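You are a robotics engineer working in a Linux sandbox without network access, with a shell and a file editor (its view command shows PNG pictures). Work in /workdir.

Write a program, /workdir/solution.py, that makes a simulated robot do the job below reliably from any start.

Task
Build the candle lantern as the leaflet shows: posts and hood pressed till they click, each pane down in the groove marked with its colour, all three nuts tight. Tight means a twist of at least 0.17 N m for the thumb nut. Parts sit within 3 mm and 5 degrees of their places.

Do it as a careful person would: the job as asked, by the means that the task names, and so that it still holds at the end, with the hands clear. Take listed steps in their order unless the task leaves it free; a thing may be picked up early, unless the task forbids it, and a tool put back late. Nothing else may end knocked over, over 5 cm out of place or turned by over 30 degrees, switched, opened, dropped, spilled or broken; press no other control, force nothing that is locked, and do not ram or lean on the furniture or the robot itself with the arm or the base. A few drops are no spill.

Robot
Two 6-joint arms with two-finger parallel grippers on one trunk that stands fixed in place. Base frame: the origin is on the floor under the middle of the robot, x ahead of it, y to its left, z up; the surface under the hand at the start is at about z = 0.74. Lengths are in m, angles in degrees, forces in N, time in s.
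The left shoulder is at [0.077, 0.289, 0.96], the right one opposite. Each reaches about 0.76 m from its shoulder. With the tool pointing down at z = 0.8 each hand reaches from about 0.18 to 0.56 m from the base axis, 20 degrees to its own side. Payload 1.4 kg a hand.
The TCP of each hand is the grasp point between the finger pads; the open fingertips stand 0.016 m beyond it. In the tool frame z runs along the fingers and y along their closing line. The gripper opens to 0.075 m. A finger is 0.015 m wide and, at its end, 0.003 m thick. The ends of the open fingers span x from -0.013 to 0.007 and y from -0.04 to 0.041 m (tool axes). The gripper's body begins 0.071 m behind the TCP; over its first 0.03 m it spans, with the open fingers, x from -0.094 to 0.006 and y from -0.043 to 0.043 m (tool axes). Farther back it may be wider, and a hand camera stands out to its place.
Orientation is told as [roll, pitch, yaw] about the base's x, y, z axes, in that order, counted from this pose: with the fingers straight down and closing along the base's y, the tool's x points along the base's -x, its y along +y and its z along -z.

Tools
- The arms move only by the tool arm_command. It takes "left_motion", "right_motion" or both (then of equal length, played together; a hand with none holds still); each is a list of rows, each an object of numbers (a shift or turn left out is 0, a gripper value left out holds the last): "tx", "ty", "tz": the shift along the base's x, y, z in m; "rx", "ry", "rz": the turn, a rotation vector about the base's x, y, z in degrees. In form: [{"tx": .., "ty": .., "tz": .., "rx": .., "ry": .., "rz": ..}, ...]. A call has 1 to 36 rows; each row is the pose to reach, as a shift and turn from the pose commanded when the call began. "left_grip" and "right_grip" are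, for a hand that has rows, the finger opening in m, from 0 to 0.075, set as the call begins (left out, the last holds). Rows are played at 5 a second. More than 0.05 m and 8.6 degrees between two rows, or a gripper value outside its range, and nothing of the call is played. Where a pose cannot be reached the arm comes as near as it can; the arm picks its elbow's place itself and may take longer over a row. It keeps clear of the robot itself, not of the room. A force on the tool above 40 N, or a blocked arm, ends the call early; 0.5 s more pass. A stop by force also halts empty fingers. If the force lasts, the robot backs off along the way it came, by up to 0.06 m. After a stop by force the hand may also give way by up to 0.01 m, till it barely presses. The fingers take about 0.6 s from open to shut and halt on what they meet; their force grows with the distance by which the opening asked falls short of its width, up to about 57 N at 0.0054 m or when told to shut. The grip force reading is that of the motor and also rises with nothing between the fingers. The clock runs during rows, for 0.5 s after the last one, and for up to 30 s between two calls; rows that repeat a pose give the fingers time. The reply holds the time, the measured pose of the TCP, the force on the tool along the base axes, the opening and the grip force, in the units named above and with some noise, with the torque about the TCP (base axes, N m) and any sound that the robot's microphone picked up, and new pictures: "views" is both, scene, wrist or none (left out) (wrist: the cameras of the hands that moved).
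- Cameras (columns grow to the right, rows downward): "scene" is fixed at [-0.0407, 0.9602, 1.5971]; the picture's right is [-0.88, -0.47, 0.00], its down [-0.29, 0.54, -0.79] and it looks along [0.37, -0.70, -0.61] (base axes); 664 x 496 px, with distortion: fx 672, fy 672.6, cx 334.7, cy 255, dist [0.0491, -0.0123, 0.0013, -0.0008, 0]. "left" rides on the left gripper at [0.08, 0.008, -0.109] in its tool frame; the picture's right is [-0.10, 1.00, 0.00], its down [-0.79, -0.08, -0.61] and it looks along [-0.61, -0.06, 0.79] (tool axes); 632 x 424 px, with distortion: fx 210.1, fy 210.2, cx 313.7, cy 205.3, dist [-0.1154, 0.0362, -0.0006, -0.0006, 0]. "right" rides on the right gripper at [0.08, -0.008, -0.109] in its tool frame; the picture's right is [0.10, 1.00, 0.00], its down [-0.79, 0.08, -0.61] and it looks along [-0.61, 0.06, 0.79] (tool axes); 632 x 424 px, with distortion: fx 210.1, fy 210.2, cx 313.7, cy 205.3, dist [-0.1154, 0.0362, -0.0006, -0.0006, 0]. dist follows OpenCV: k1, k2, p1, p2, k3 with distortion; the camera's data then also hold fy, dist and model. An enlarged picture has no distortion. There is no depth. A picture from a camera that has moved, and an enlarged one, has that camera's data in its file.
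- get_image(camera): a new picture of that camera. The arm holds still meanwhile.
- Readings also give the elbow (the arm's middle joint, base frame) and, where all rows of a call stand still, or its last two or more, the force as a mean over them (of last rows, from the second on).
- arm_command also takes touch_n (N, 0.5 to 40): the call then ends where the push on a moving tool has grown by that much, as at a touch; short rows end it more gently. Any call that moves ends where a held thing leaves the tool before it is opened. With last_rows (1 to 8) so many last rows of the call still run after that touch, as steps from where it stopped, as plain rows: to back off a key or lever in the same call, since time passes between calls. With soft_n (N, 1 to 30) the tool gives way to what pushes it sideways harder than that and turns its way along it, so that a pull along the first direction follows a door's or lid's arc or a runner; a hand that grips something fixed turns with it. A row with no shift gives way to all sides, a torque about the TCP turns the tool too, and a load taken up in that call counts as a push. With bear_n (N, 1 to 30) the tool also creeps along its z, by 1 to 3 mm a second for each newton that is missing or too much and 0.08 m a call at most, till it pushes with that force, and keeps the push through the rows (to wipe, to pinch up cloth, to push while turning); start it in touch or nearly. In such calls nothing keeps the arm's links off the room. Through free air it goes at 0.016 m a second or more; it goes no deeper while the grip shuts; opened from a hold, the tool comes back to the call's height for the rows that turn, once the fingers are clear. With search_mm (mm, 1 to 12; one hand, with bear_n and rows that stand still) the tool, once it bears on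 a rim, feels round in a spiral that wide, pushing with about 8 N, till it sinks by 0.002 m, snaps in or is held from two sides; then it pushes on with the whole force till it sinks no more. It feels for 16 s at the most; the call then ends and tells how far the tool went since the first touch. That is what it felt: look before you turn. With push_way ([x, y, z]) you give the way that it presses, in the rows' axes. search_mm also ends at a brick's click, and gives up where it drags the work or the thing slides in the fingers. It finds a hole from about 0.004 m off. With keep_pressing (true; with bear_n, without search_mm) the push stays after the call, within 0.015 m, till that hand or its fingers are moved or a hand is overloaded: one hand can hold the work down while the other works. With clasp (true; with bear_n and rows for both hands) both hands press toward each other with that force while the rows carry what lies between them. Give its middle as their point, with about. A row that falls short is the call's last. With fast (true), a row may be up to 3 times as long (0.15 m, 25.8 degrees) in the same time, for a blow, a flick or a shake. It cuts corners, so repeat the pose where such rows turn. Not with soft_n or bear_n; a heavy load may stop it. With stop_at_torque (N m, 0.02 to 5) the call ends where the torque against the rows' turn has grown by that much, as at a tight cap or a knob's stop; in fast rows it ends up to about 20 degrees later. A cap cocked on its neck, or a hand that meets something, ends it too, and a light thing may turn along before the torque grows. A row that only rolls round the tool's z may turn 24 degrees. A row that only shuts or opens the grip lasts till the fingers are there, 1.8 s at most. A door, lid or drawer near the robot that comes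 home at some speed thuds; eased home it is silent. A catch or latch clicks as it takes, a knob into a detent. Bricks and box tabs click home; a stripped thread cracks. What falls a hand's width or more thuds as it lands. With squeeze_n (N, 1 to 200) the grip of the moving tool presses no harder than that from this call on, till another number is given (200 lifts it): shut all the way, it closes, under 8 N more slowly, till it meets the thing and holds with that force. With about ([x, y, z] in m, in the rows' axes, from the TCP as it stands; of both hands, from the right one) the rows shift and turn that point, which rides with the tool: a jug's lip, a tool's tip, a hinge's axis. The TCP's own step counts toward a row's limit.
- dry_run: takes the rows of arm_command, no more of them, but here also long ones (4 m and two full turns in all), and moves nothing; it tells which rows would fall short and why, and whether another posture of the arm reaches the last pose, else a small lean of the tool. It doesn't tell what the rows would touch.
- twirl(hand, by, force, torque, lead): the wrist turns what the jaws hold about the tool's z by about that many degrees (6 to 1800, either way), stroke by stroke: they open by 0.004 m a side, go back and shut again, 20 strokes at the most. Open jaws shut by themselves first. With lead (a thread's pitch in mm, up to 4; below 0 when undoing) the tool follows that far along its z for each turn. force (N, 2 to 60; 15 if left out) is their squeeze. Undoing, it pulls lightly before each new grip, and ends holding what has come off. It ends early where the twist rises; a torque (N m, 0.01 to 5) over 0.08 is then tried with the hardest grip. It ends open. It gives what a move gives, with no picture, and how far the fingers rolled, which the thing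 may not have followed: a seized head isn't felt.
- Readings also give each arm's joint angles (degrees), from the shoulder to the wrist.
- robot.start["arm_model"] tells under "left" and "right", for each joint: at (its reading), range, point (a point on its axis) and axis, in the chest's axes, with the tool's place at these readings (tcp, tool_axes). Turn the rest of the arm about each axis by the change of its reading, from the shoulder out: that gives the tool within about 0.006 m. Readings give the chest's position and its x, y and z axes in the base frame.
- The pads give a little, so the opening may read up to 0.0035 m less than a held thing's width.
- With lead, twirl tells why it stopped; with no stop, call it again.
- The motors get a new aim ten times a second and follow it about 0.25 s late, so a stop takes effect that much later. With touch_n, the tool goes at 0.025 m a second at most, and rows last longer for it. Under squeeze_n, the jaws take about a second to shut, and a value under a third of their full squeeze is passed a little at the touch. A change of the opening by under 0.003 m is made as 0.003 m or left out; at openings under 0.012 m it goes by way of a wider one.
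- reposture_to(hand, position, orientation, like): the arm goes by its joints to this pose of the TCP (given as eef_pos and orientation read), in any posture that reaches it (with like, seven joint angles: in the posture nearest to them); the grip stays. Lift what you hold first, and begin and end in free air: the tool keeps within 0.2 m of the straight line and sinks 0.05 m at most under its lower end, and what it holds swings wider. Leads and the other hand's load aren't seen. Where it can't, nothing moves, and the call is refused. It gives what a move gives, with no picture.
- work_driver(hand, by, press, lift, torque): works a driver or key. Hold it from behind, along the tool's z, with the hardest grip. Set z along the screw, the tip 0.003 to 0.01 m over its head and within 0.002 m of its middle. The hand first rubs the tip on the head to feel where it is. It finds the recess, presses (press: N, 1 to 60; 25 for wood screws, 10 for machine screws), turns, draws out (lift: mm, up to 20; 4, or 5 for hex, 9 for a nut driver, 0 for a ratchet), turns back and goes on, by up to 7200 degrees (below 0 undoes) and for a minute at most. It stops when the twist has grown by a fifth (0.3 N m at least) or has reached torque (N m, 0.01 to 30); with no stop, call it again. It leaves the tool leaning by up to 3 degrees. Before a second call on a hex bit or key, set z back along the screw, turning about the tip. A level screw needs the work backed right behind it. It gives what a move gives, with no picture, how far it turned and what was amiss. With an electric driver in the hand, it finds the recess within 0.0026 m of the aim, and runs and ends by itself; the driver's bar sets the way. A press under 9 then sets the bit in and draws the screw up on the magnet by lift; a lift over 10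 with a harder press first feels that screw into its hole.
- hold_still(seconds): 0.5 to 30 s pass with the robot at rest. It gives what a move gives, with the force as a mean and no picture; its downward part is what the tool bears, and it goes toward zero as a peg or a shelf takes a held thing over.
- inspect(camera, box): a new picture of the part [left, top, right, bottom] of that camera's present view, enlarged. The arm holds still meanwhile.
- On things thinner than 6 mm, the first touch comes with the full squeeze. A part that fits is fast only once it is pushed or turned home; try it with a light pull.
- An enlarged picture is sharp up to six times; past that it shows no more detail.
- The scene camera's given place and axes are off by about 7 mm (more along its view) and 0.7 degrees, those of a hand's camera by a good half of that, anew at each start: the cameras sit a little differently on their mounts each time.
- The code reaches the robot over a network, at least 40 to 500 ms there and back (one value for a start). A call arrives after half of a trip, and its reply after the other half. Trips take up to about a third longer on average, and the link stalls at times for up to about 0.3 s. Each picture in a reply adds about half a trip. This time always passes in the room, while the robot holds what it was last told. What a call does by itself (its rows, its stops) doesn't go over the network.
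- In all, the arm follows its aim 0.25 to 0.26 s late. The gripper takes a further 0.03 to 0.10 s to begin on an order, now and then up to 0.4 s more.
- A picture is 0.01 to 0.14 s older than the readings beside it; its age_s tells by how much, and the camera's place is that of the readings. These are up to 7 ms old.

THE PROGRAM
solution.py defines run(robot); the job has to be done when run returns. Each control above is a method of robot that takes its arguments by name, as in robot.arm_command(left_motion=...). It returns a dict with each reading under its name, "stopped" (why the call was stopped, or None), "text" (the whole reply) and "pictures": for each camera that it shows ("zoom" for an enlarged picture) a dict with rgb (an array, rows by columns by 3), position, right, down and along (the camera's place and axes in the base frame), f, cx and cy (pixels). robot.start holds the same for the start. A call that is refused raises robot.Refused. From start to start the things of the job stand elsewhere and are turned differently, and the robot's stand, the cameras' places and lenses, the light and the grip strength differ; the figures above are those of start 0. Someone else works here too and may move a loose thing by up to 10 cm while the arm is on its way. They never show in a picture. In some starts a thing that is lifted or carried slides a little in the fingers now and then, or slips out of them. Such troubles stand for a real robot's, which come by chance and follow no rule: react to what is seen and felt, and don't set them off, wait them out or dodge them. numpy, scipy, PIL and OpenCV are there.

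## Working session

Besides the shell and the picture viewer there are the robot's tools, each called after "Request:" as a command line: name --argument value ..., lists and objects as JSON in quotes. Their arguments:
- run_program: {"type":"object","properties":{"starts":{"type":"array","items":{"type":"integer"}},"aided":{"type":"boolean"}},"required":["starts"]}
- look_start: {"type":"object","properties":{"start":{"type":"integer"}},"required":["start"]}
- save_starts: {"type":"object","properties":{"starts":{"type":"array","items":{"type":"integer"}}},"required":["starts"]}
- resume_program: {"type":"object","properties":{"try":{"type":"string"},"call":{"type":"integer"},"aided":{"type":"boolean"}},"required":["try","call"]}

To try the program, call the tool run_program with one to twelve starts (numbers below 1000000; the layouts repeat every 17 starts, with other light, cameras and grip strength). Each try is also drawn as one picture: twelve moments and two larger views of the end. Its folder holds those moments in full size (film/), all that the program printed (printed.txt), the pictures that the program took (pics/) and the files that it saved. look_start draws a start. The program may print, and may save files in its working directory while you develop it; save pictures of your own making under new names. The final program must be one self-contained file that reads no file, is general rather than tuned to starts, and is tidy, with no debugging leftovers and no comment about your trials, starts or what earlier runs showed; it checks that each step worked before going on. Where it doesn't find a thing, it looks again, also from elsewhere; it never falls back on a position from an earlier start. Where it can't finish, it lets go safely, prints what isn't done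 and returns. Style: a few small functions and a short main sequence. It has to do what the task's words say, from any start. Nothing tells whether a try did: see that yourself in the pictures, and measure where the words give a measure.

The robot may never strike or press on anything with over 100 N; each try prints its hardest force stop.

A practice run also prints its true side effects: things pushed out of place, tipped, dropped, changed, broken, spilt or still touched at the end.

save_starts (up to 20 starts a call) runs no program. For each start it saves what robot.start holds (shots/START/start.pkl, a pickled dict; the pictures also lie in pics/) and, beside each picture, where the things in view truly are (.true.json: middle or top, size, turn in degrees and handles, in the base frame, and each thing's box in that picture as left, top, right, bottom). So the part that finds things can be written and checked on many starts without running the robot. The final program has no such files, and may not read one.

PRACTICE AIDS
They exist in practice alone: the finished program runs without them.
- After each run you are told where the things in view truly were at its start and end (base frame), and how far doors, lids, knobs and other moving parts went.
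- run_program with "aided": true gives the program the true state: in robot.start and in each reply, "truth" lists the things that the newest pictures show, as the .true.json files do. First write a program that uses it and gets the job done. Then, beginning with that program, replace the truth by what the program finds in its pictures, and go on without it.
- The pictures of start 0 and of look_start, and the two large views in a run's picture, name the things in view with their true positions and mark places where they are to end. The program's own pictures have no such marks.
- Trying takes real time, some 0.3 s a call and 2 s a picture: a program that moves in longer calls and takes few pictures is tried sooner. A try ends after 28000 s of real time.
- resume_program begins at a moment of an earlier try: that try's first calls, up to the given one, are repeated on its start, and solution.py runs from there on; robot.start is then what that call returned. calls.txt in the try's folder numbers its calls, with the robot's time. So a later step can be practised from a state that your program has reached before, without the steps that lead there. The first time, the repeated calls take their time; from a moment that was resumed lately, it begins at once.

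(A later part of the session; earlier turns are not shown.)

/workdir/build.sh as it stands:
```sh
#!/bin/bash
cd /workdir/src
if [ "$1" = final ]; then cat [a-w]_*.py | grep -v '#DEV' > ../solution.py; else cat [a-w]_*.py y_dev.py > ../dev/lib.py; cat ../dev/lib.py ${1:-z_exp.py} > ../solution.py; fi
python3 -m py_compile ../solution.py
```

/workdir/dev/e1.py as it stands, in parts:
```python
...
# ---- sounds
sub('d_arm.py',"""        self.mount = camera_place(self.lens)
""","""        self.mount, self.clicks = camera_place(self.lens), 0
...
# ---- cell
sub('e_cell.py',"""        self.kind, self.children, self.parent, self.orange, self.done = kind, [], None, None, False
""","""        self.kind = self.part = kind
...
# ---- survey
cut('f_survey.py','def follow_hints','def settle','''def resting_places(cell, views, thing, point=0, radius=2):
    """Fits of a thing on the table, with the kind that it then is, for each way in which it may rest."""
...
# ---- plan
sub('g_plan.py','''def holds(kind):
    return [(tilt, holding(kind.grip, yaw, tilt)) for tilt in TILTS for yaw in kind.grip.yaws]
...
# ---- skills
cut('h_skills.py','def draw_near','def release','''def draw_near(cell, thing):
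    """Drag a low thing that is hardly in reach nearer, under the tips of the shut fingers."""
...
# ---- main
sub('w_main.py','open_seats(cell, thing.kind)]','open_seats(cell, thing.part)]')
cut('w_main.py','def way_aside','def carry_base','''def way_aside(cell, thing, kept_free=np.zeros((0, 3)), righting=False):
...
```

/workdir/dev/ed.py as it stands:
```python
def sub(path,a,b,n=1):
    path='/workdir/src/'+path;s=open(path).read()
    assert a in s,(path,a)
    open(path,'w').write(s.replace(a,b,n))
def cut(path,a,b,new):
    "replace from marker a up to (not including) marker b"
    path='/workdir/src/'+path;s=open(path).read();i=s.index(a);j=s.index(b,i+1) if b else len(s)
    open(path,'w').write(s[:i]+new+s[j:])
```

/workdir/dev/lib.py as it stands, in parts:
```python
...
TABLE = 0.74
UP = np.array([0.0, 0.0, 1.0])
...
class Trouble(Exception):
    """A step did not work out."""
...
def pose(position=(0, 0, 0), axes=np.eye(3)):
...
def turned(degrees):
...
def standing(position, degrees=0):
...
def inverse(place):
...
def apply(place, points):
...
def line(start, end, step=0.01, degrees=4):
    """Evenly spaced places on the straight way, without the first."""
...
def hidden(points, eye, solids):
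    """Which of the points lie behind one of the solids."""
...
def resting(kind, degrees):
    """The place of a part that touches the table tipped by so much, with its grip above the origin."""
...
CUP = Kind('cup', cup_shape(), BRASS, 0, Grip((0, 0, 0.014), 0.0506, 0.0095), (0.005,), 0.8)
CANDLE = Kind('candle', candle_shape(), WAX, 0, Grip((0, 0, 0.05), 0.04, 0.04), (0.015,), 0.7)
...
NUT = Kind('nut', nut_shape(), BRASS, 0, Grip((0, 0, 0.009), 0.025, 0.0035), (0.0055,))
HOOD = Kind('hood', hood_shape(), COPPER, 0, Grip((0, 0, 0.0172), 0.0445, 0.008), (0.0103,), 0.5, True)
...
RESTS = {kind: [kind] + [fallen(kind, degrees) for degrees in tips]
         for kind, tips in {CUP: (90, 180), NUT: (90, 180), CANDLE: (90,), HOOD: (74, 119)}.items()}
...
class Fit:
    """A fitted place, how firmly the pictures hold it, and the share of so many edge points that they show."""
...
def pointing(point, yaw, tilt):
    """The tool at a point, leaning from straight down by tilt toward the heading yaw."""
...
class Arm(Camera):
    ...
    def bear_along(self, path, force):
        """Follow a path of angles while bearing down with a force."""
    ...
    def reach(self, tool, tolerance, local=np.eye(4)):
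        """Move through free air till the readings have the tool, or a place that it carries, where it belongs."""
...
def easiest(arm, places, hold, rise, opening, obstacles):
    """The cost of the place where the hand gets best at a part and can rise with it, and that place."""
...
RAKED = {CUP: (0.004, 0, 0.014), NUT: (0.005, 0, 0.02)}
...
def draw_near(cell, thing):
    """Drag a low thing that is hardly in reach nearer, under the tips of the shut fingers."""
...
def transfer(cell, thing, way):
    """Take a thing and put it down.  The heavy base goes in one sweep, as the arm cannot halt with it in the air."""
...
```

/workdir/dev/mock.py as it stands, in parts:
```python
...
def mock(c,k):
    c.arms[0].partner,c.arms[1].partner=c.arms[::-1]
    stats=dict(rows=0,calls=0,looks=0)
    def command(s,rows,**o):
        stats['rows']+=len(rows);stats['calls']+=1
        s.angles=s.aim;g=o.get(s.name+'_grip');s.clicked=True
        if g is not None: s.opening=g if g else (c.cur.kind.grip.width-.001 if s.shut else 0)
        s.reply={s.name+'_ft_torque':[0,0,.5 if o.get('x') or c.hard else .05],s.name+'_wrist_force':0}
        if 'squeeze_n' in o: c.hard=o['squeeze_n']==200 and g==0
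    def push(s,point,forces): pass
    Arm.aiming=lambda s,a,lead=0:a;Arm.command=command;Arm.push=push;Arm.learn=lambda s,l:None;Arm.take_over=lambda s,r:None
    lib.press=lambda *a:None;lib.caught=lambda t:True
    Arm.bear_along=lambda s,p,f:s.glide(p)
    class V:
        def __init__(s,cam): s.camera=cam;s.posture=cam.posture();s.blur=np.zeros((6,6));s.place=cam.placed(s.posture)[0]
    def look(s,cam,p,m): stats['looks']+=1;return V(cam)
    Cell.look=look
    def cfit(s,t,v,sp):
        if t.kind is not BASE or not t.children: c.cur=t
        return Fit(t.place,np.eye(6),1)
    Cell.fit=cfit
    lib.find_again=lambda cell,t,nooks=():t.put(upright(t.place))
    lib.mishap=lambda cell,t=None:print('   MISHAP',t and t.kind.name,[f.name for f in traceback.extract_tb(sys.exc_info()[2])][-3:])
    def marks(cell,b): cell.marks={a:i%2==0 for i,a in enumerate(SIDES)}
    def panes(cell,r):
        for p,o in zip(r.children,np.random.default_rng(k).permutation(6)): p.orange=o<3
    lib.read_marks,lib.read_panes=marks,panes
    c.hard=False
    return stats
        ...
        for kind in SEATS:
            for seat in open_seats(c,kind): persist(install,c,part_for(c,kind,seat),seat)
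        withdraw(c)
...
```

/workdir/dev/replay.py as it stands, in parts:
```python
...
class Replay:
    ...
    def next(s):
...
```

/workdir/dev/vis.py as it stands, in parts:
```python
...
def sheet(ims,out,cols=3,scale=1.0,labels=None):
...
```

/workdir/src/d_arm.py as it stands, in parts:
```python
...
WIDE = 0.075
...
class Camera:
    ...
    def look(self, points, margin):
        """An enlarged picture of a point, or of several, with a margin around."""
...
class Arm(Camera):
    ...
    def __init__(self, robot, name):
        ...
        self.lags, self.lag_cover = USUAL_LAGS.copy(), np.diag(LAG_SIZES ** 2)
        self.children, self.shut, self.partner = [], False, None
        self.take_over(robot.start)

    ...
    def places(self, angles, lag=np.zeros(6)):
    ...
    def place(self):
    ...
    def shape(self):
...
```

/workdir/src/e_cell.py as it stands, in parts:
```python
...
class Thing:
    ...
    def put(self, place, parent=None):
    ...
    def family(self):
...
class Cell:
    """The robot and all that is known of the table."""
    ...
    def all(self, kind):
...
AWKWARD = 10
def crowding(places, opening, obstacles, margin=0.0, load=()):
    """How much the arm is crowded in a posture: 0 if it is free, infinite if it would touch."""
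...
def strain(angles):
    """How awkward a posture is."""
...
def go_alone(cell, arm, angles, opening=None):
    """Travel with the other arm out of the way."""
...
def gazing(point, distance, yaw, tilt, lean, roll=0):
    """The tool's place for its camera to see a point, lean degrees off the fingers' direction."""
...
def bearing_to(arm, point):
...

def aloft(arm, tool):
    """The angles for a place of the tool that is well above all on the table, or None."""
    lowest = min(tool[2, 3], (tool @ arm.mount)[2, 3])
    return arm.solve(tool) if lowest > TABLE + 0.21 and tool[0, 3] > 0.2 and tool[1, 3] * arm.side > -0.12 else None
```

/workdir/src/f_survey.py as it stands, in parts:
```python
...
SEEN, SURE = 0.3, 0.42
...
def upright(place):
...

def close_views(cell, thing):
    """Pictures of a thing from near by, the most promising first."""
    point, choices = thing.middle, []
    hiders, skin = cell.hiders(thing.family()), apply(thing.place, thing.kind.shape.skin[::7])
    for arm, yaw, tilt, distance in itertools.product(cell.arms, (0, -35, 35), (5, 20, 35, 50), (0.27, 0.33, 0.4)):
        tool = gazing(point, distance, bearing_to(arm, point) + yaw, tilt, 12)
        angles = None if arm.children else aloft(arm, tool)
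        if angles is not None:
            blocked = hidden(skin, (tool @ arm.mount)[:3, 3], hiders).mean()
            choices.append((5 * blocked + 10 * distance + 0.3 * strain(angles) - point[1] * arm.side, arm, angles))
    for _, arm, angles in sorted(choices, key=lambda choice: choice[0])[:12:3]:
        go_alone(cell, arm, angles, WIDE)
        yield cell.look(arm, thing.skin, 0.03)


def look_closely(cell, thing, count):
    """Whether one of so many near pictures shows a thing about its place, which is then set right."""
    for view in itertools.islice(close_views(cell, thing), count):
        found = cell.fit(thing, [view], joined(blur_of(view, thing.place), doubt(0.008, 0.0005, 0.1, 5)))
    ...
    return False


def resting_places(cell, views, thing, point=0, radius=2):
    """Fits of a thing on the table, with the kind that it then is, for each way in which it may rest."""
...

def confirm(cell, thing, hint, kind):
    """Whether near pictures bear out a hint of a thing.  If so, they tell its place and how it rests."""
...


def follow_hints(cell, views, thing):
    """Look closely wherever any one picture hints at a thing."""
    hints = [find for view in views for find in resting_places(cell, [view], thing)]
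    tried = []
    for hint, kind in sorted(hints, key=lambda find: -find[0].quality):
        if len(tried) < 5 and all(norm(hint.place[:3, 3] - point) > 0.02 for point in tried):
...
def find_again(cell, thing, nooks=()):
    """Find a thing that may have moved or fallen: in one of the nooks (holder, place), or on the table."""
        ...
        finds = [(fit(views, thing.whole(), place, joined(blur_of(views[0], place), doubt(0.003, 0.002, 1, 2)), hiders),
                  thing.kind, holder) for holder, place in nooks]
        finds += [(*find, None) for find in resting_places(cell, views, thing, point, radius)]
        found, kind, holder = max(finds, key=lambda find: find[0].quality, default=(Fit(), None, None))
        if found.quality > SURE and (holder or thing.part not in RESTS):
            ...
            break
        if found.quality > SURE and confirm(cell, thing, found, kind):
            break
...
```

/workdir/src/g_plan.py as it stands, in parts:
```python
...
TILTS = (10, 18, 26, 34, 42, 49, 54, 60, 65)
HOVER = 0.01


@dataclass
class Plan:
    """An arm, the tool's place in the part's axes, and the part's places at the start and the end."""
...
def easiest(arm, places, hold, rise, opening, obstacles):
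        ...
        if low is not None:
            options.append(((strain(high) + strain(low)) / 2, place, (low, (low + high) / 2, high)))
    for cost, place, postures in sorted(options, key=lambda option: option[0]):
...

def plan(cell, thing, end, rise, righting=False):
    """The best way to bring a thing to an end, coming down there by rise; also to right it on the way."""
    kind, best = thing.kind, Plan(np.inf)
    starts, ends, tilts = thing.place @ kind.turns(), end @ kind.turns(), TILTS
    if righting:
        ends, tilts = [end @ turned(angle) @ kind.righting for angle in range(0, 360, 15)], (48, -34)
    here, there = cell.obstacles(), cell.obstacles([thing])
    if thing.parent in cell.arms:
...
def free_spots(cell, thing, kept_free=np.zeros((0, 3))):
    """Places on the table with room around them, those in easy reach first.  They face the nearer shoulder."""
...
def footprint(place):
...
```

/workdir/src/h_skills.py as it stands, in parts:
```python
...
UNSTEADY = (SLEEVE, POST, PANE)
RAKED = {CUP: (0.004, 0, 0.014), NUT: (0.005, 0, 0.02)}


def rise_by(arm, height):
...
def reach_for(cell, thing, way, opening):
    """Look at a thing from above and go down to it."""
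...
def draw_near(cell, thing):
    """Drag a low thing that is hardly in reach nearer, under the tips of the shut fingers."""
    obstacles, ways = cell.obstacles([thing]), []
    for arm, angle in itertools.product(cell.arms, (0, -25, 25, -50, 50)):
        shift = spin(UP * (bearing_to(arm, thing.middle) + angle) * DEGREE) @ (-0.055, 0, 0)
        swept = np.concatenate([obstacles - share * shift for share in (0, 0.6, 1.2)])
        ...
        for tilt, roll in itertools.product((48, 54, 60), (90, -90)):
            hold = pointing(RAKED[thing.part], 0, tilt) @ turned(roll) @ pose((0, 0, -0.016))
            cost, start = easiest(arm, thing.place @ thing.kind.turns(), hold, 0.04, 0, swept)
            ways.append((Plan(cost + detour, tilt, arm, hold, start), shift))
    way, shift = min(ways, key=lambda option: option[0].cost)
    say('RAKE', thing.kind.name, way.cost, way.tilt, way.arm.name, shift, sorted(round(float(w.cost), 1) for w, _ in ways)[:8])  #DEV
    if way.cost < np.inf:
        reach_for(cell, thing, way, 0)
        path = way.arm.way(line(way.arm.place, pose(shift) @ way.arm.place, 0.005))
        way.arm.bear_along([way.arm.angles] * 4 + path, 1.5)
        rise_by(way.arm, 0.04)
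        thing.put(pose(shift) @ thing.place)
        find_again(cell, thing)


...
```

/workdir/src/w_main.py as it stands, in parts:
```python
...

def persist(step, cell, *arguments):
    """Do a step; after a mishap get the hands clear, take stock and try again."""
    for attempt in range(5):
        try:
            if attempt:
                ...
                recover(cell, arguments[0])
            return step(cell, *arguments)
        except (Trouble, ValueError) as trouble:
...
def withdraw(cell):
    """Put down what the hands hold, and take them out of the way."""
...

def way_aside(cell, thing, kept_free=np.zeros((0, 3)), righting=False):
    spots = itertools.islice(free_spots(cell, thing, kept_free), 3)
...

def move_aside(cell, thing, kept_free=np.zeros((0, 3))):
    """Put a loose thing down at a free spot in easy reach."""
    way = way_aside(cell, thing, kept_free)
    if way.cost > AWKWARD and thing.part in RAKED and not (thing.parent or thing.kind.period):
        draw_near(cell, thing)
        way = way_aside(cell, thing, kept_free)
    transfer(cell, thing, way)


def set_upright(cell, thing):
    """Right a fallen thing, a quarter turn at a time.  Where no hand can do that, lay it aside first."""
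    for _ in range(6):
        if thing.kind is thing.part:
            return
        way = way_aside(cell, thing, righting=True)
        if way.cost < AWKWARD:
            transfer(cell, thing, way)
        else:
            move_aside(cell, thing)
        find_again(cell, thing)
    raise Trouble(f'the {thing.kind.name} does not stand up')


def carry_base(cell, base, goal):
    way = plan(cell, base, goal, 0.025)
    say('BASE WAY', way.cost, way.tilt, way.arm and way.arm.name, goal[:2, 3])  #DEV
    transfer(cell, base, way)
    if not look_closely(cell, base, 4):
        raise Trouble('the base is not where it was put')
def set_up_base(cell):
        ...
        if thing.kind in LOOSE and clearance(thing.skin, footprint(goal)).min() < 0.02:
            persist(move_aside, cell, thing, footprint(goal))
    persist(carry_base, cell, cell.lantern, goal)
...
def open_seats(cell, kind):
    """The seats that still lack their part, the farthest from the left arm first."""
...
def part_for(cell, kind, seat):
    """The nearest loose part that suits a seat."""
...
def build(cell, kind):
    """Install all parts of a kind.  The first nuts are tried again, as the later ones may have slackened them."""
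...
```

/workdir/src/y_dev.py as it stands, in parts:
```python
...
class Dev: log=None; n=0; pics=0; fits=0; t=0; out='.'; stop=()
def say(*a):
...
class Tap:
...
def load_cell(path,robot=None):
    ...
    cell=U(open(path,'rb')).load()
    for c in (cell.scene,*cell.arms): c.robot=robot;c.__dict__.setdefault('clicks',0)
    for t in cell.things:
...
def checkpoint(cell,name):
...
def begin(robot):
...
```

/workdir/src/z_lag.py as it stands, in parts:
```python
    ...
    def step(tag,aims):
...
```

```bash
cd /workdir/dev; cat > e2.py <<'EOF'
from ed import *
cut('f_survey.py','def confirm','def follow_hints','''def confirm(cell, thing, hint):
    """Whether near pictures bear out a hint of a thing.  If so, they tell its place and how it rests."""
    last, finds = (thing.place, thing.parent), []
    thing.put(upright(hint.place))
    for view in itertools.islice(close_views(cell, thing), 2):
        sighted = resting_places(cell, [view], thing, thing.place[:3, 3], 0.025)
        finds += {kind: (found, kind) for found, kind in reversed(sighted)}.values()
    finds.sort(key=lambda find: (sum((f.quality - 0.25) * f.count for f, kind in finds if kind is find[1]), find[0].quality))
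    say('CONFIRM', thing.part.name, [(RESTS.get(thing.part, [k]).index(k), round(float(f.quality), 2), f.count) for f, k in finds[::-1]])  #DEV
    if not finds or finds[-1][0].quality < (SEEN + SURE) / 2:
        thing.put(*last)
        return False
    found, thing.kind = finds[-1]
    thing.put(upright(found.place))
    return True


''')
sub('f_survey.py','''    finds.sort(key=lambda find: (sum((f.quality - 0.25) * f.count for f, kind in finds if kind is find[1]), find[0].quality))
''','''    evidence = {kind: sum((found.quality - 0.25) * found.count for found, its in finds if its is kind) for _, kind in finds}
    finds.sort(key=lambda find: (evidence[find[1]], find[0].quality))
''')
sub('f_survey.py','''    hints = [find for view in views for find in resting_places(cell, [view], thing)]
    tried = []
    for hint, kind in sorted(hints, key=lambda find: -find[0].quality):''','''    hints, tried = [found for view in views for found, _ in resting_places(cell, [view], thing)], []
    for hint in sorted(hints, key=lambda found: -found.quality):''')
sub('f_survey.py','confirm(cell, thing, hint, kind)','confirm(cell, thing, hint)')
sub('f_survey.py','''                  thing.kind, holder) for holder, place in nooks]
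        finds += [(*find, None) for find in resting_places(cell, views, thing, point, radius)]
        found, kind, holder = max(finds, key=lambda find: find[0].quality, default=(Fit(), None, None))''','''                  holder) for holder, place in nooks]
        finds += [(found, None) for found, _ in resting_places(cell, views, thing, point, radius)]
        found, holder = max(finds, key=lambda find: find[0].quality, default=(Fit(), None))''')
sub('f_survey.py','confirm(cell, thing, found, kind)','confirm(cell, thing, found)')
cut('f_survey.py','def close_views','def look_closely','''def close_views(cell, thing):
    """Pictures of a thing from near by, the most promising first."""
    point, obstacles, choices = thing.middle, cell.obstacles(), []
    hiders, skin = cell.hiders(thing.family()), apply(thing.place, thing.kind.shape.skin[::7])
    height, distances = (0.1, (0.21, 0.27, 0.33)) if thing.part in RESTS else (0.21, (0.27, 0.33, 0.4))
    for arm, yaw, tilt, distance in itertools.product(cell.arms, (0, -35, 35), (5, 20, 35, 50), distances):
        tool = gazing(point, distance, bearing_to(arm, point) + yaw, tilt, 12)
        angles = None if arm.children else aloft(arm, tool, height)
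        if angles is not None and crowding(arm.places(angles), WIDE, obstacles) < 0.01:
            blocked = hidden(skin, (tool @ arm.mount)[:3, 3], hiders).mean()
            choices.append((5 * blocked + 10 * distance + 0.3 * strain(angles) - point[1] * arm.side, arm, angles))
    for _, arm, angles in sorted(choices, key=lambda choice: choice[0])[:12:3]:
        go_alone(cell, arm, angles, WIDE)
        yield cell.look(arm, thing.skin, 0.03)


''')
sub('f_survey.py','def look_closely(cell, thing, count):\n    """Whether one of so many near pictures shows','def look_closely(cell, thing):\n    """Whether a near picture shows')
sub('f_survey.py','itertools.islice(close_views(cell, thing), count)','close_views(cell, thing)')
sub('w_main.py','look_closely(cell, base, 4)','look_closely(cell, base)')
sub('e_cell.py','def aloft(arm, tool):\n    """The angles for a place of the tool that is well above all on the table, or None."""','def aloft(arm, tool, height=0.21):\n    """The angles for a place of the tool that is well above the table, or None."""')
sub('e_cell.py','lowest > TABLE + 0.21','lowest > TABLE + height')
# vary the choices after a mishap
sub('d_arm.py',"self.children, self.shut, self.partner = [], False, None","self.children, self.shut, self.partner, self.whim = [], False, None, 0")
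sub('g_plan.py',"options.append(((strain(high) + strain(low)) / 2, place,","options.append(((strain(high) + strain(low)) / 2 + arm.whim * CHANCE.random(), place,")
sub('g_plan.py',"HOVER = 0.01\n","HOVER = 0.01\nCHANCE = np.random.default_rng(0)\n")
sub('w_main.py','''take stock and try again."""
    for attempt in range(5):
''','''take stock and try again, a little differently."""
    for attempt in range(6):
        for arm in cell.arms:
            arm.whim = 0.5 * attempt
''')
sub('y_dev.py',"c.__dict__.setdefault('clicks',0)","c.__dict__.setdefault('clicks',0);c.whim=0")
EOF
python3 e2.py; cd ..; cat > src/z_tip.py <<'EOF'
def tip(cell,thing,a0):
    "dev: lay a part over, by 82 degrees"
    part=thing.part;g=thing.kind.grip
    now=resting(part,a0) if a0 else pose()
    kind=replace(thing.kind,righting=resting(part,a0+82)@inverse(now),grip=replace(g,yaws=(0,180)))
    old,thing.kind=thing.kind,kind
    way=way_aside(cell,thing,righting=True)
    if way.cost>AWKWARD:
        thing.kind=old;move_aside(cell,thing);find_again(cell,thing);return False
    transfer(cell,thing,way);thing.kind=old;find_again(cell,thing)
    return True
def snap(cell,thing,name):
    cv2.imwrite(name+'.jpg',(np.sqrt(cell.scene.look(standing(thing.place[:3,3])[:3,3]+.02*UP,.07).light)[...,::-1]*255).astype('u1'))
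def run(robot):
    robot=Tap(robot);cell=begin(robot)
    if not cell: cell=Cell(robot);persist(survey,cell);cell.ready=False;checkpoint(cell,'survey')
    for kind,goal in ((NUT,2),(CUP,2),(CANDLE,1),(HOOD,1)):
        thing=cell.all(kind)[0];tips={NUT:(0,90,180),CUP:(0,90,180),CANDLE:(0,90),HOOD:(0,74,119)}[kind]
        try:
            for k in range(5):
                i=RESTS[kind].index(thing.kind)
                if i>=goal: break
                say('TIP',kind.name,i);persist(lambda c,t:tip(c,t,tips[RESTS[kind].index(t.kind)]),cell,thing);snap(cell,thing,f'x{Dev.n:04d}')
            say('RIGHT',kind.name);persist(set_upright,cell,thing);snap(cell,thing,f'x{Dev.n:04d}');checkpoint(cell,kind.name)
        except Exception:
            say(traceback.format_exc());print(traceback.format_exc()[-200:]);withdraw(cell)
    withdraw(cell)
EOF
./build.sh z_tip.py; cd dev; cat > s27.py <<'EOF'
from mock import *
c=load_cell('/workdir/runs/020_start12/ck0096.cell');mock(c,0)
lib.say=lambda *a:print(*a) if a[0] in('ASIDE',) else None
for kind in RESTS:
    t=c.all(kind)[0];p=t.place
    for k in RESTS[kind][1:]:
        print(kind.name,k.grip,k.period)
        for a in ((0,90,180,270) if k.period else (0,)):
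            t.kind=k;t.put(standing(p[:3,3],a));t0=time.time();w=way_aside(c,t,righting=True)
            if w.cost>AWKWARD:
                w=way_aside(c,t);t.put(w.end);w=way_aside(c,t,righting=True)
            print('   ',a,round(w.cost,2),w.tilt,round(time.time()-t0,1))
    t.kind=kind;t.put(p)
EOF
python3 s27.py
```

```text
cup Grip(point=(0, 0, np.float64(0.0253)), width=0.0506, floor=np.float64(0.0183), yaws=(0, 180)) 360
ASIDE cup True [(inf, 90), (inf, 90), (inf, 90)]
ASIDE cup False [(inf, 90), (inf, 90), (inf, 90)]Traceback (most recent call last):
  File "/workdir/dev/s27.py", line 11, in <module>
    w=way_aside(c,t);t.put(w.end);w=way_aside(c,t,righting=True)
                                    ~~~~~~~~~^^^^^^^^^^^^^^^^^^^
  File "/workdir/dev/lib.py", line 2084, in way_aside
    ways = [plan(cell, thing, spot, 0.02, righting) for spot in spots]
                                                                ^^^^^
  File "/workdir/dev/lib.py", line 1610, in free_spots
    room = clearance(spots, np.r_[cell.obstacles([thing]), kept_free]) - np.ptp(thing.skin[:, :2], axis=0).max() / 2
                                                                                ^^^^^^^^^^
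  File "/workdir/dev/lib.py", line 953, in skin
    return apply(self.place, self.whole().skin)
  File "/workdir/dev/lib.py", line 72, in apply
    return points @ place[:3, :3].T + place[:3, 3]
                    ~~~~~^^^^^^^^
TypeError: 'NoneType' object is not subscriptable
```

```bash
cd /workdir/dev; cat > e3.py <<'EOF'
from ed import *
sub('g_plan.py','''def plan(cell, thing, end, rise, righting=False):
    """The best way to bring a thing to an end, coming down there by rise; also to right it on the way."""
    kind, best = thing.kind, Plan(np.inf)
    starts, ends, tilts = thing.place @ kind.turns(), end @ kind.turns(), TILTS
    if righting:
        ends, tilts = [end @ turned(angle) @ kind.righting for angle in range(0, 360, 15)], (48, -34)
''','''def plan(cell, thing, end, rise, turns=None, tilts=TILTS):
    """The best way to bring a thing to an end, in any of its turns there, coming down by rise."""
    kind, best = thing.kind, Plan(np.inf)
    starts, ends = thing.place @ kind.turns(), end @ (turns or kind.turns())
''')
cut('w_main.py','def way_aside','def carry_base','''def way_aside(cell, thing, kept_free=np.zeros((0, 3)), **options):
    ways = [plan(cell, thing, spot, 0.02, **options) for spot in itertools.islice(free_spots(cell, thing, kept_free), 3)]
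    say('ASIDE', thing.kind.name, list(options), [(round(float(w.cost), 2), w.tilt) for w in ways])  #DEV
    return min(ways, key=lambda way: way.cost, default=Plan(np.inf))


def move_aside(cell, thing, **options):
    """Put a loose thing down at a free spot in easy reach."""
    way = way_aside(cell, thing, **options)
    if way.cost > AWKWARD and thing.part in RAKED and not (thing.parent or thing.kind.period):
        draw_near(cell, thing)
        way = way_aside(cell, thing, **options)
    transfer(cell, thing, way)


def set_upright(cell, thing):
    """Right a fallen thing, a quarter turn at a time.  Where no hand can do that, lay it so that one can."""
    for _ in range(6):
        if thing.kind is thing.part:
            return
        turns = [turned(angle) @ thing.kind.righting for angle in range(0, 360, 15)]
        way = way_aside(cell, thing, turns=turns, tilts=(48, -34))
        if way.cost < AWKWARD:
            transfer(cell, thing, way)
        else:
            move_aside(cell, thing, turns=[turned(angle) for angle in (-75, 0, 75)])
        find_again(cell, thing)
    raise Trouble(f'the {thing.kind.name} does not stand up')


''')
sub('w_main.py','persist(move_aside, cell, thing, footprint(goal))','persist(move_aside, cell, thing, kept_free=footprint(goal))')
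sub('w_main.py','def persist(step, cell, *arguments):','def persist(step, cell, *arguments, **options):')
sub('w_main.py','return step(cell, *arguments)','return step(cell, *arguments, **options)')
sub('z_tip.py','''    kind=replace(thing.kind,righting=resting(part,a0+82)@inverse(now),grip=replace(g,yaws=(0,180)))
    old,thing.kind=thing.kind,kind
    way=way_aside(cell,thing,righting=True)
    if way.cost>AWKWARD:
        thing.kind=old;move_aside(cell,thing);find_again(cell,thing);return False
    transfer(cell,thing,way);thing.kind=old;find_again(cell,thing)
''','''    way=way_aside(cell,thing,turns=[turned(a)@resting(part,a0+82*s)@inverse(now) for a in range(0,360,15) for s in ((1,) if a0 else (1,-1))],tilts=(48,-34))
    if way.cost>AWKWARD:
        move_aside(cell,thing,turns=[turned(a) for a in (105,180,255)]);find_again(cell,thing);return False
    transfer(cell,thing,way);find_again(cell,thing)
''')
EOF
python3 e3.py; cd ..; ./build.sh z_tip.py; cd dev; cat > s27.py <<'EOF'
from mock import *
c=load_cell('/workdir/runs/020_start12/ck0096.cell');mock(c,0)
lib.say=lambda *a:None
for kind in RESTS:
    t=c.all(kind)[0];p=t.place
    for k in RESTS[kind][1:]:
        print(kind.name,k.period,end=': ')
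        R=dict(turns=[turned(a)@k.righting for a in range(0,360,15)],tilts=(48,-34))
        for a in ((0,60,120,180,240,300) if k.period else (0,)):
            t.kind=k;t.put(standing(p[:3,3],a));t0=time.time();w=way_aside(c,t,**R);s=''
            if w.cost>AWKWARD:
                w=way_aside(c,t,turns=[turned(a) for a in (-75,0,75)]);s='lay %.1f>'%w.cost
                if w.arm: t.put(w.end);w=way_aside(c,t,**R)
            print(a,s,round(w.cost,1),w.tilt,end=' | ')
        print(round(time.time()-t0,1))
    t.kind=kind;t.put(p)
EOF
python3 s27.py
```

```text
cup 360: 0 lay 0.6> 2.4 48 | 60 lay 0.6> 1.6 48 | 120  1.9 48 | 180  1.7 48 | 240  1.3 -34 | 300 lay 0.6> 2.4 48 | 0.3
cup 0: 0  1.9 48 | 0.3
nut 360: 0 lay 0.1> 2.6 48 | 60  3.9 48 | 120  1.9 48 | 180  2.0 48 | 240  3.1 48 | 300 lay 0.2> inf 90 | 0.5
nut 0: 0  1.9 48 | 0.8
candle 360: 0 lay 0.9> 8.9 48 | 60 lay 1.1> 8.9 48 | 120  2.1 -34 | 180  1.7 48 | 240  1.9 48 | 300 lay 20.5> inf 90 | 0.3
hood 360: 0 lay inf> inf 90 | 60 lay inf> inf 90 | 120 lay inf> inf 90 | 180 lay inf> inf 90 | 240 lay inf> inf 90 | 300 lay inf> inf 90 | 0.0
hood 360: 0 lay inf> inf 90 | 60 lay inf> inf 90 | 120 lay inf> inf 90 | 180 lay inf> inf 90 | 240 lay inf> inf 90 | 300 lay inf> inf 90 | 0.0
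```

```bash
cd /workdir/dev; cat > e4.py <<'EOF'
from ed import *
cut('w_main.py','def move_aside','def carry_base','''def move_aside(cell, thing, kept_free=np.zeros((0, 3))):
    """Put a loose thing down at a free spot in easy reach."""
    way = way_aside(cell, thing, kept_free)
    if way.cost > AWKWARD and thing.part in (CUP, NUT) and not thing.parent:
        draw_near(cell, thing)
        way = way_aside(cell, thing, kept_free)
    transfer(cell, thing, way)


def set_upright(cell, thing):
    """Right a fallen thing, a quarter turn at a time.  Where no hand can do that, lay it so that one can."""
    for _ in range(8):
        if thing.kind is thing.part:
            return
        righting = [turned(angle) @ thing.kind.righting for angle in range(0, 360, 15)]
        choices = (righting, (48, -34)), ([turned(-20), turned(20)], TILTS), ([turned(-85), turned(85)], TILTS)
        ways = (way_aside(cell, thing, turns=turns, tilts=tilts) for turns, tilts in choices)
        way = next((way for way in ways if way.cost < AWKWARD), None)
        if way:
            transfer(cell, thing, way)
            find_again(cell, thing)
        elif not thing.parent:
            draw_near(cell, thing)
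    raise Trouble(f'the {thing.kind.name} does not stand up')


''')
sub('w_main.py','persist(move_aside, cell, thing, kept_free=footprint(goal))','persist(move_aside, cell, thing, footprint(goal))')
sub('w_main.py','def persist(step, cell, *arguments, **options):','def persist(step, cell, *arguments):')
sub('w_main.py','return step(cell, *arguments, **options)','return step(cell, *arguments)')
sub('h_skills.py','RAKED = {CUP: (0.004, 0, 0.014), NUT: (0.005, 0, 0.02)}\n','')
sub('h_skills.py','''    obstacles, ways = cell.obstacles([thing]), []
    for arm, angle''','''    obstacles, ways = cell.obstacles([thing]), []
    tips = 0.0045, 0, thing.kind.shape.skin[:, 2].max() + (-0.004 if thing.kind is CUP else 0.007)
    for arm, angle''')
sub('h_skills.py','''            hold = pointing(RAKED[thing.part], 0, tilt) @ turned(roll) @ pose((0, 0, -0.016))
            cost, start = easiest(arm, thing.place @ thing.kind.turns(), hold, 0.04, 0, swept)
            ways.append((Plan(cost + detour, tilt, arm, hold, start), shift))
''','''            hold = pointing(tips, 0, tilt) @ turned(roll) @ pose((0, 0, -0.016))
            cost, start = easiest(arm, thing.place @ thing.part.turns(), hold, 0.04, 0, swept)
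            if cost < np.inf:
                ways.append((Plan(cost + detour, tilt, arm, inverse(thing.place) @ start @ hold, thing.place), shift))
    if not ways:
        return
''')
sub('h_skills.py','''    if way.cost < np.inf:
        reach_for(cell, thing, way, 0)
        path = way.arm.way(line(way.arm.place, pose(shift) @ way.arm.place, 0.005))
        way.arm.bear_along([way.arm.angles] * 4 + path, 1.5)
        rise_by(way.arm, 0.04)
        thing.put(pose(shift) @ thing.place)
        find_again(cell, thing)
''','''    reach_for(cell, thing, way, 0)
    path = way.arm.way(line(way.arm.place, pose(shift) @ way.arm.place, 0.005))
    way.arm.bear_along([way.arm.angles] * 4 + path, 1.5)
    rise_by(way.arm, 0.04)
    thing.put(pose(shift) @ thing.place)
    find_again(cell, thing)
''')
sub('z_tip.py','move_aside(cell,thing,turns=[turned(a) for a in (105,180,255)])','transfer(cell,thing,way_aside(cell,thing,turns=[turned(a) for a in (105,180,255)] if a0 else None))')
sub('../dev/mock.py',"""            for seat in open_seats(c,kind): persist(install,c,part_for(c,kind,seat),seat)""","""            build(c,kind)""")
sub('../dev/mock.py',"s.angles=s.aim;g=o.get(s.name+'_grip');s.clicked=True","s.angles=s.aim;g=o.get(s.name+'_grip')")
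sub('../dev/mock.py',"lib.press=lambda *a:None","lib.press=lambda a,*_:setattr(a,'clicks',a.clicks+1)")
EOF
python3 e4.py; cd ..; ./build.sh z_tip.py; cd dev; cat > s28.py <<'EOF'
from mock import *
c=load_cell('/workdir/runs/020_start4/ck0942.cell');mock(c,0)
lib.say=lambda *a:print(*a) if a[0] in('RAKE','ASIDE') else None
t=[n for n in c.all(NUT) if not n.done][0];t0=time.time()
move_aside(c,t);print(t.place[:3,3],time.time()-t0)
EOF
python3 s28.py; (python3 mock.py 4 & python3 mock.py 5; wait)
```

```text
ASIDE nut [] [(0.06, 10), (0.06, 10), (0.06, 10)]
[ 0.42 -0.38  0.74] 1.5017030239105225
5 {'rows': 6143, 'calls': 661, 'looks': 238} 99s ASIDE ASIDE ASIDE RAKE ASIDE cup:4.9/26 ASIDE frame:2.0/49 PASS pane:2.1/42 pane:1.8/42 STROKE26 ASIDE STROKE17 STROKE29 STROKE26 STROKE17 ASIDE
4 {'rows': 5916, 'calls': 630, 'looks': 236} 104s ASIDE ASIDE cup:4.9/26 ASIDE PASS pane:1.6/42 STROKE28 ASIDE RAKE ASIDE STROKE19 STROKE28 STROKE28 STROKE19 ASIDE
```

```bash
cd /workdir/dev; sed -i 's/t=\[n for n in c.all(NUT) if not n.done\]\[0\]/t=max(c.all(NUT),key=lambda n:n.place[0,3])/' s28.py; cat >> s28.py <<'EOF'
c=load_cell('/workdir/runs/020_start4/mh0951.cell');a=c.arms[1]
print('crowding at the mishap',crowding(a.places(a.angles),0,c.obstacles()))
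EOF
python3 s28.py; echo "020_start12 96" > ../tmp/resume.txt; grep -c . ../runs/020_start12/calls.txt; sed -n 95,98p ../runs/020_start12/calls.txt | cut -c1-120
```

```text
ASIDE nut [] [(inf, 90), (35.91, 54), (35.91, 54)]
RAKE nut 1.391114892200743 54 right [-0.0347 -0.0427  0.    ] [1.4, 1.9, 2.2, 3.5, 3.6, 3.8, 3.9, 4.0]
ASIDE nut [] [(1.98, 49), (1.98, 49), (1.98, 49)]
[ 0.4  -0.1   0.74] 7.185863018035889
crowding at the mishap inf
1168
95 212.9 s arm_command
96 213.0 s inspect
97 225.3 s arm_command
98 231.1 s arm_command
```

Request:
resume_program --try "020_start12" --call 96

```text
start 12: the program ran to its end; ended at 1065 s after 357 calls; force stops 0; side effects: none; picture: runs/021_start12/film.png
truly, at the start (base frame, m): lantern base middle [0.517, 0.029, 0.815], turned -8.0 degrees; column sleeve middle [0.384, -0.226, 0.804], turned -97.0 degrees; column sleeve middle [0.38, -0.262, 0.804], turned -97.0 degrees; column sleeve middle [0.376, -0.298, 0.804], turned -97.0 degrees; candle cup middle [0.519, -0.461, 0.749], turned -34.0 degrees; lantern candle middle [0.593, 0.454, 0.775], turned -120.0 degrees; slotted frame middle [0.621, 0.322, 0.746], turned -4.0 degrees; orange pane middle [0.421, 0.391, 0.808], turned -17.0 degrees; teal pane middle [0.41, 0.357, 0.808], turned -17.0 degrees; orange pane middle [0.379, 0.254, 0.808], turned -17.0 degrees; teal pane middle [0.4, 0.323, 0.808], turned -17.0 degrees; orange pane middle [0.389, 0.288, 0.808], turned -17.0 degrees; teal pane middle [0.368, 0.219, 0.808], turned -17.0 degrees; copper roof middle [0.547, -0.2, 0.773], turned -72.0 degrees; corner post middle [0.397, -0.119, 0.804], turned -97.0 degrees; thumb nut middle [0.597, 0.195, 0.747], turned -7.0 degrees
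truly, at the end (base frame, m): lantern base middle [0.517, 0.029, 0.815], turned -8.0 degrees; column sleeve middle [0.384, -0.226, 0.804], turned -97.0 degrees; column sleeve middle [0.38, -0.262, 0.804], turned -97.0 degrees; column sleeve middle [0.376, -0.298, 0.804], turned -97.0 degrees; candle cup middle [0.336, -0.468, 0.749], turned -25.0 degrees; lantern candle middle [0.408, -0.405, 0.775], turned 135.0 degrees; slotted frame middle [0.621, 0.322, 0.746], turned -4.0 degrees; orange pane middle [0.421, 0.391, 0.808], turned -17.0 degrees; teal pane middle [0.41, 0.357, 0.808], turned -17.0 degrees; orange pane middle [0.379, 0.254, 0.808], turned -17.0 degrees; teal pane middle [0.4, 0.323, 0.808], turned -17.0 degrees; orange pane middle [0.389, 0.288, 0.808], turned -17.0 degrees; teal pane middle [0.368, 0.219, 0.808], turned -17.0 degrees; copper roof middle [0.547, -0.2, 0.773], turned -72.0 degrees; corner post middle [0.397, -0.119, 0.804], turned -97.0 degrees; thumb nut middle [0.597, 0.195, 0.747], turned -7.0 degrees
Mishap: the fingers missed the nut
Mishap: the fingers missed the nut
Mishap: the fingers missed the nut
```

```bash
cd /workdir; grep -E "TIP|RIGHT|ASIDE|CONFIRM|FOUND|MISHAP|pinched|RAKE|Error|heard|reach_for|see_held" runs/021_start12/log.txt | sed -E 's/ cpu[0-9]+//; s/ at \[.*//' | cut -c1-150 | head -120; cd dev; python3 -c "
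import vis,cv2,glob
f=sorted(glob.glob('/workdir/runs/021_start12/x*.jpg')+glob.glob('/workdir/runs/021_start12/mh*.jpg'),key=lambda x:x[-8:]);vis.sheet([cv2.imread(x)[...,::-1] for x in f],'a.png',5,.42,[x[-10:-4] for x in f])"
```

```text
[c96 0s] TIP nut 0
[c96 0s] ASIDE nut ['turns', 'tilts'] [(1.63, 48), (1.69, 48), (1.73, 48)]
[c99 224s]   fit#1 reach_for nut left q=0.65
[c102 228s] pinched nut 0.0233
[c106 239s]   fit#2 see_held nut left q=0.47
[c117 266s] CONFIRM nut []
[c125 290s] CONFIRM nut [(1, 0.51, 95), (1, 0.38, 67), (2, 0.3, 98), (2, 0.24, 99), (0, 0.27, 79), (0, 0.22, 77)]
[c125 290s] FOUND nut 1 0.6261001132624908 None [-0.0035 -0.013   0.    ]
[c126 290s] TIP nut 1
[c126 290s] ASIDE nut ['turns', 'tilts'] [(4.02, 48), (4.07, 48), (4.13, 48)]
[c128 300s]   fit#25 reach_for nut left q=0.46
[c133 306s] pinched nut 0.0233
[c137 317s]   fit#26 see_held nut left q=0.53
[c147 339s] CONFIRM nut [(2, 0.39, 98), (2, 0.38, 99), (0, 0.42, 78), (0, 0.35, 78), (1, 0.4, 79), (1, 0.15, 85)]
[c147 339s] FOUND nut 2 0.6600496717708004 None [-0.0057 -0.0088  0.    ]
[c148 339s] RIGHT nut
[c148 339s] ASIDE nut ['turns', 'tilts'] [(1.88, 48), (1.98, 48), (1.97, 48)]
[c150 347s]   fit#37 reach_for nut left q=0.52
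[c153 352s] pinched nut 0.0
[c153 352s] MISHAP ('nut', None, array([0.339, 0.044, 0.741])) Trouble('the fingers missed the nut') ['persist', 'set_upright', 'transfer', 'take', 'p
[c158 362s] FOUND base 0 0.6914310777102505 None [-0.0009  0.0007  0.    ]
[c164 377s] CONFIRM nut [(2, 0.42, 98), (2, 0.39, 99), (0, 0.38, 78), (0, 0.38, 79), (1, 0.29, 79), (1, 0.18, 96)]
[c164 377s] FOUND nut 2 0.6803319910035557 None [ 0.0136 -0.0097 -0.0012]
[c164 377s] ASIDE nut ['turns', 'tilts'] [(2.22, 48), (2.35, 48), (2.37, 48)]
[c166 384s]   fit#56 reach_for nut left q=0.56
[c169 389s] pinched nut 0.0
[c169 389s] MISHAP ('nut', None, array([0.352, 0.034, 0.741])) Trouble('the fingers missed the nut') ['persist', 'set_upright', 'transfer', 'take', 'p
[c174 399s] FOUND base 0 0.6898462951268849 None [0.0003 0.0003 0.    ]
[c180 415s] CONFIRM nut [(2, 0.42, 99), (2, 0.4, 100), (0, 0.41, 79), (0, 0.38, 78), (1, 0.35, 79), (1, 0.15, 95)]
[c180 415s] FOUND nut 2 0.6673628431106875 None [ 0.0084 -0.0098 -0.0009]
[c180 415s] ASIDE nut ['turns', 'tilts'] [(2.4, 48), (2.41, 48), (3.29, 48)]
[c182 422s]   fit#73 reach_for nut left q=0.53
[c186 428s] pinched nut 0.0
[c186 428s] MISHAP ('nut', None, array([0.362, 0.028, 0.741])) Trouble('the fingers missed the nut') ['persist', 'set_upright', 'transfer', 'take', 'p
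[c191 438s] FOUND base 0 0.6888882598931207 None [ 0.0001 -0.0002  0.    ]
[c197 454s] CONFIRM nut [(2, 0.43, 99), (2, 0.42, 97), (0, 0.47, 78), (0, 0.43, 79), (1, 0.28, 68), (1, 0.25, 102)]
[c197 454s] FOUND nut 2 0.662693266077659 None [ 0.0118 -0.017  -0.0008]
[c197 454s] ASIDE nut ['turns', 'tilts'] [(2.71, 48), (2.46, 48), (2.66, 48)]
[c199 465s]   fit#89 reach_for nut left q=0.52
[c203 470s] pinched nut 0.0233
[c207 481s]   fit#90 see_held nut left q=0.43
[c218 511s] CONFIRM nut [(1, 0.44, 94), (1, 0.35, 93), (2, 0.28, 99), (2, 0.27, 100), (0, 0.26, 78), (0, 0.25, 78)]
[c218 511s] FOUND nut 1 0.5177638732669442 None [-0.0013 -0.0064  0.    ]
[c218 511s] ASIDE nut ['turns', 'tilts'] [(5.39, 48), (5.75, 48), (5.22, 48)]
[c221 528s]   fit#105 reach_for nut left q=0.55
[c226 534s] pinched nut 0.0237
[c230 545s]   fit#106 see_held nut left q=0.71
[c240 569s] CONFIRM nut [(0, 0.63, 79), (0, 0.51, 79), (2, 0.37, 97), (2, 0.25, 102), (1, 0.33, 79), (1, 0.19, 94)]
[c240 569s] FOUND nut 0 0.5708934967902366 None [-0.0031 -0.0151  0.    ]
[c241 569s] TIP cup 0
[c241 569s] ASIDE cup ['turns', 'tilts'] [(1.3, -34), (1.36, -34), (1.3, -34)]
[c244 582s]   fit#117 reach_for cup right q=0.83
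[c248 588s] pinched cup 0.0496
[c251 596s]   fit#118 see_held cup right q=0.78
[c261 617s] CONFIRM cup [(1, 0.57, 147), (1, 0.42, 169), (2, 0.28, 159), (2, 0.11, 128), (0, 0.23, 262), (0, 0.07, 266)]
[c261 617s] FOUND cup 1 0.6620777463443203 None [-0.0077  0.0012  0.    ]
[c262 617s] TIP cup 1
[c262 617s] ASIDE cup ['turns', 'tilts'] [(2.14, 48), (2.17, 48), (2.08, 48)]
[c264 624s]   fit#136 reach_for cup right q=0.70
[c267 629s] pinched cup 0.0496
[c270 637s]   fit#137 see_held cup right q=0.83
[c280 658s] CONFIRM cup [(0, 0.71, 265), (0, 0.62, 270), (2, 0.56, 154), (2, 0.35, 127), (1, 0.21, 269), (1, 0.15, 208)]
[c280 658s] FOUND cup 0 0.5333948036714196 None [0.0231 0.0073 0.    ]
[c281 658s] TIP cup 0
[c281 658s] ASIDE cup ['turns', 'tilts'] [(0.84, -34), (0.9, -34), (0.84, -34)]
[c283 663s]   fit#159 reach_for cup right q=0.86
[c286 668s] pinched cup 0.0492
[c290 678s]   fit#160 see_held cup right q=0.79
[c300 699s] CONFIRM cup [(1, 0.6, 147), (1, 0.35, 169), (2, 0.28, 158), (2, 0.06, 127), (0, 0.18, 262), (0, 0.08, 265)]
[c300 699s] FOUND cup 1 0.6524567711415277 None [-0.0084  0.0016  0.    ]
[c301 699s] TIP cup 1
[c301 699s] ASIDE cup ['turns', 'tilts'] [(2.14, 48), (2.17, 48), (2.08, 48)]
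[c303 705s]   fit#178 reach_for cup right q=0.74
[c306 710s] pinched cup 0.0492
[c310 720s]   fit#179 see_held cup right q=0.79
[c320 741s] CONFIRM cup [(0, 0.71, 265), (0, 0.61, 270), (2, 0.56, 154), (2, 0.36, 125), (1, 0.22, 269), (1, 0.18, 179)]
[c320 741s] FOUND cup 0 0.5101806732302883 None [0.0217 0.0063 0.    ]
[c321 741s] TIP cup 0
[c321 741s] ASIDE cup ['turns', 'tilts'] [(0.84, -34), (0.9, -34), (0.84, -34)]
[c323 746s]   fit#200 reach_for cup right q=0.86
[c328 753s] pinched cup 0.0496
[c332 763s]   fit#201 see_held cup right q=0.78
[c342 784s] CONFIRM cup [(1, 0.57, 270), (1, 0.36, 169), (2, 0.27, 158), (2, 0.06, 127), (0, 0.2, 262), (0, 0.08, 266)]
[c342 784s] FOUND cup 1 0.6423540490026967 None [-0.0165  0.0085  0.    ]
[c343 784s] RIGHT cup
[c343 784s] ASIDE cup ['turns', 'tilts'] [(1.6, 48), (1.69, 48), (1.53, 48)]
[c345 791s]   fit#222 reach_for cup right q=0.65
[c348 796s] pinched cup 0.0492
[c351 804s]   fit#223 see_held cup right q=0.83
[c361 825s] CONFIRM cup [(0, 0.71, 265), (0, 0.61, 271), (2, 0.57, 152), (2, 0.35, 127), (1, 0.23, 270), (1, 0.16, 166)]
[c361 825s] FOUND cup 0 0.5521987605441843 None [ 0.0052 -0.0253  0.    ]
[c362 825s] TIP candle 0
[c362 825s] ASIDE candle ['turns', 'tilts'] [(1.8, 48), (1.37, -34), (1.75, 48)]
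[c365 836s]   fit#243 reach_for candle left q=0.58
[c370 843s] pinched candle 0.0389
[c374 856s]   fit#244 see_held candle left q=0.53
[c384 883s] CONFIRM candle [(1, 0.83, 135), (1, 0.64, 134), (0, 0.27, 135), (0, 0.24, 134)]
[c384 883s] FOUND candle 1 0.8785776600956241 None [-0.0375  0.0329  0.    ]
[c385 883s] RIGHT candle
[c385 883s] ASIDE candle ['turns', 'tilts'] [(1.26, -34), (1.26, -34), (1.26, -34)]
[c388 899s]   fit#270 reach_for candle right q=0.43
[c393 906s] pinched candle 0.0385
[c397 922s]   fit#271 see_held candle right q=0.62
[c407 948s] CONFIRM candle [(0, 0.64, 135), (0, 0.58, 132), (1, 0.35, 128), (1, 0.27, 130)]
[c407 948s] FOUND candle 0 0.7301836614568545 None [-0.0268  0.009   0.    ]
[c408 948s] TIP hood 0
[c408 948s] ASIDE hood ['turns', 'tilts'] [(3.83, 48), (3.76, 48), (inf, 90)]
[c410 954s]   fit#293 reach_for hood right q=0.52
[c414 960s] pinched hood 0.0425
[c418 976s]   fit#294 see_held hood right q=0.61
[c428 1000s] CONFIRM hood [(1, 0.61, 90), (1, 0.41, 97), (2, 0.31, 113), (2, 0.17, 113), (0, 0.28, 108), (0, 0.13, 70)]
[c428 1000s] FOUND hood 1 0.521790976576593 None [-0.0137  0.0093  0.    ]
[c429 1000s] RIGHT hood
[c429 1000s] ASIDE hood ['turns', 'tilts'] [(1.11, -34), (1.11, -34), (1.59, 48)]
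[c431 1008s]   fit#322 reach_for hood right q=0.56
[c436 1016s] pinched hood 0.0425
[c439 1023s]   fit#323 see_held hood right q=0.73
[c450 1057s] CONFIRM hood [(0, 0.76, 71), (0, 0.75, 110), (2, 0.25, 113), (2, 0.22, 113), (1, 0.27, 80), (1, 0.17, 111)]
[c450 1057s] FOUND hood 0 0.7145962590236424 None [-0.0166 -0.0146  0.    ]
```

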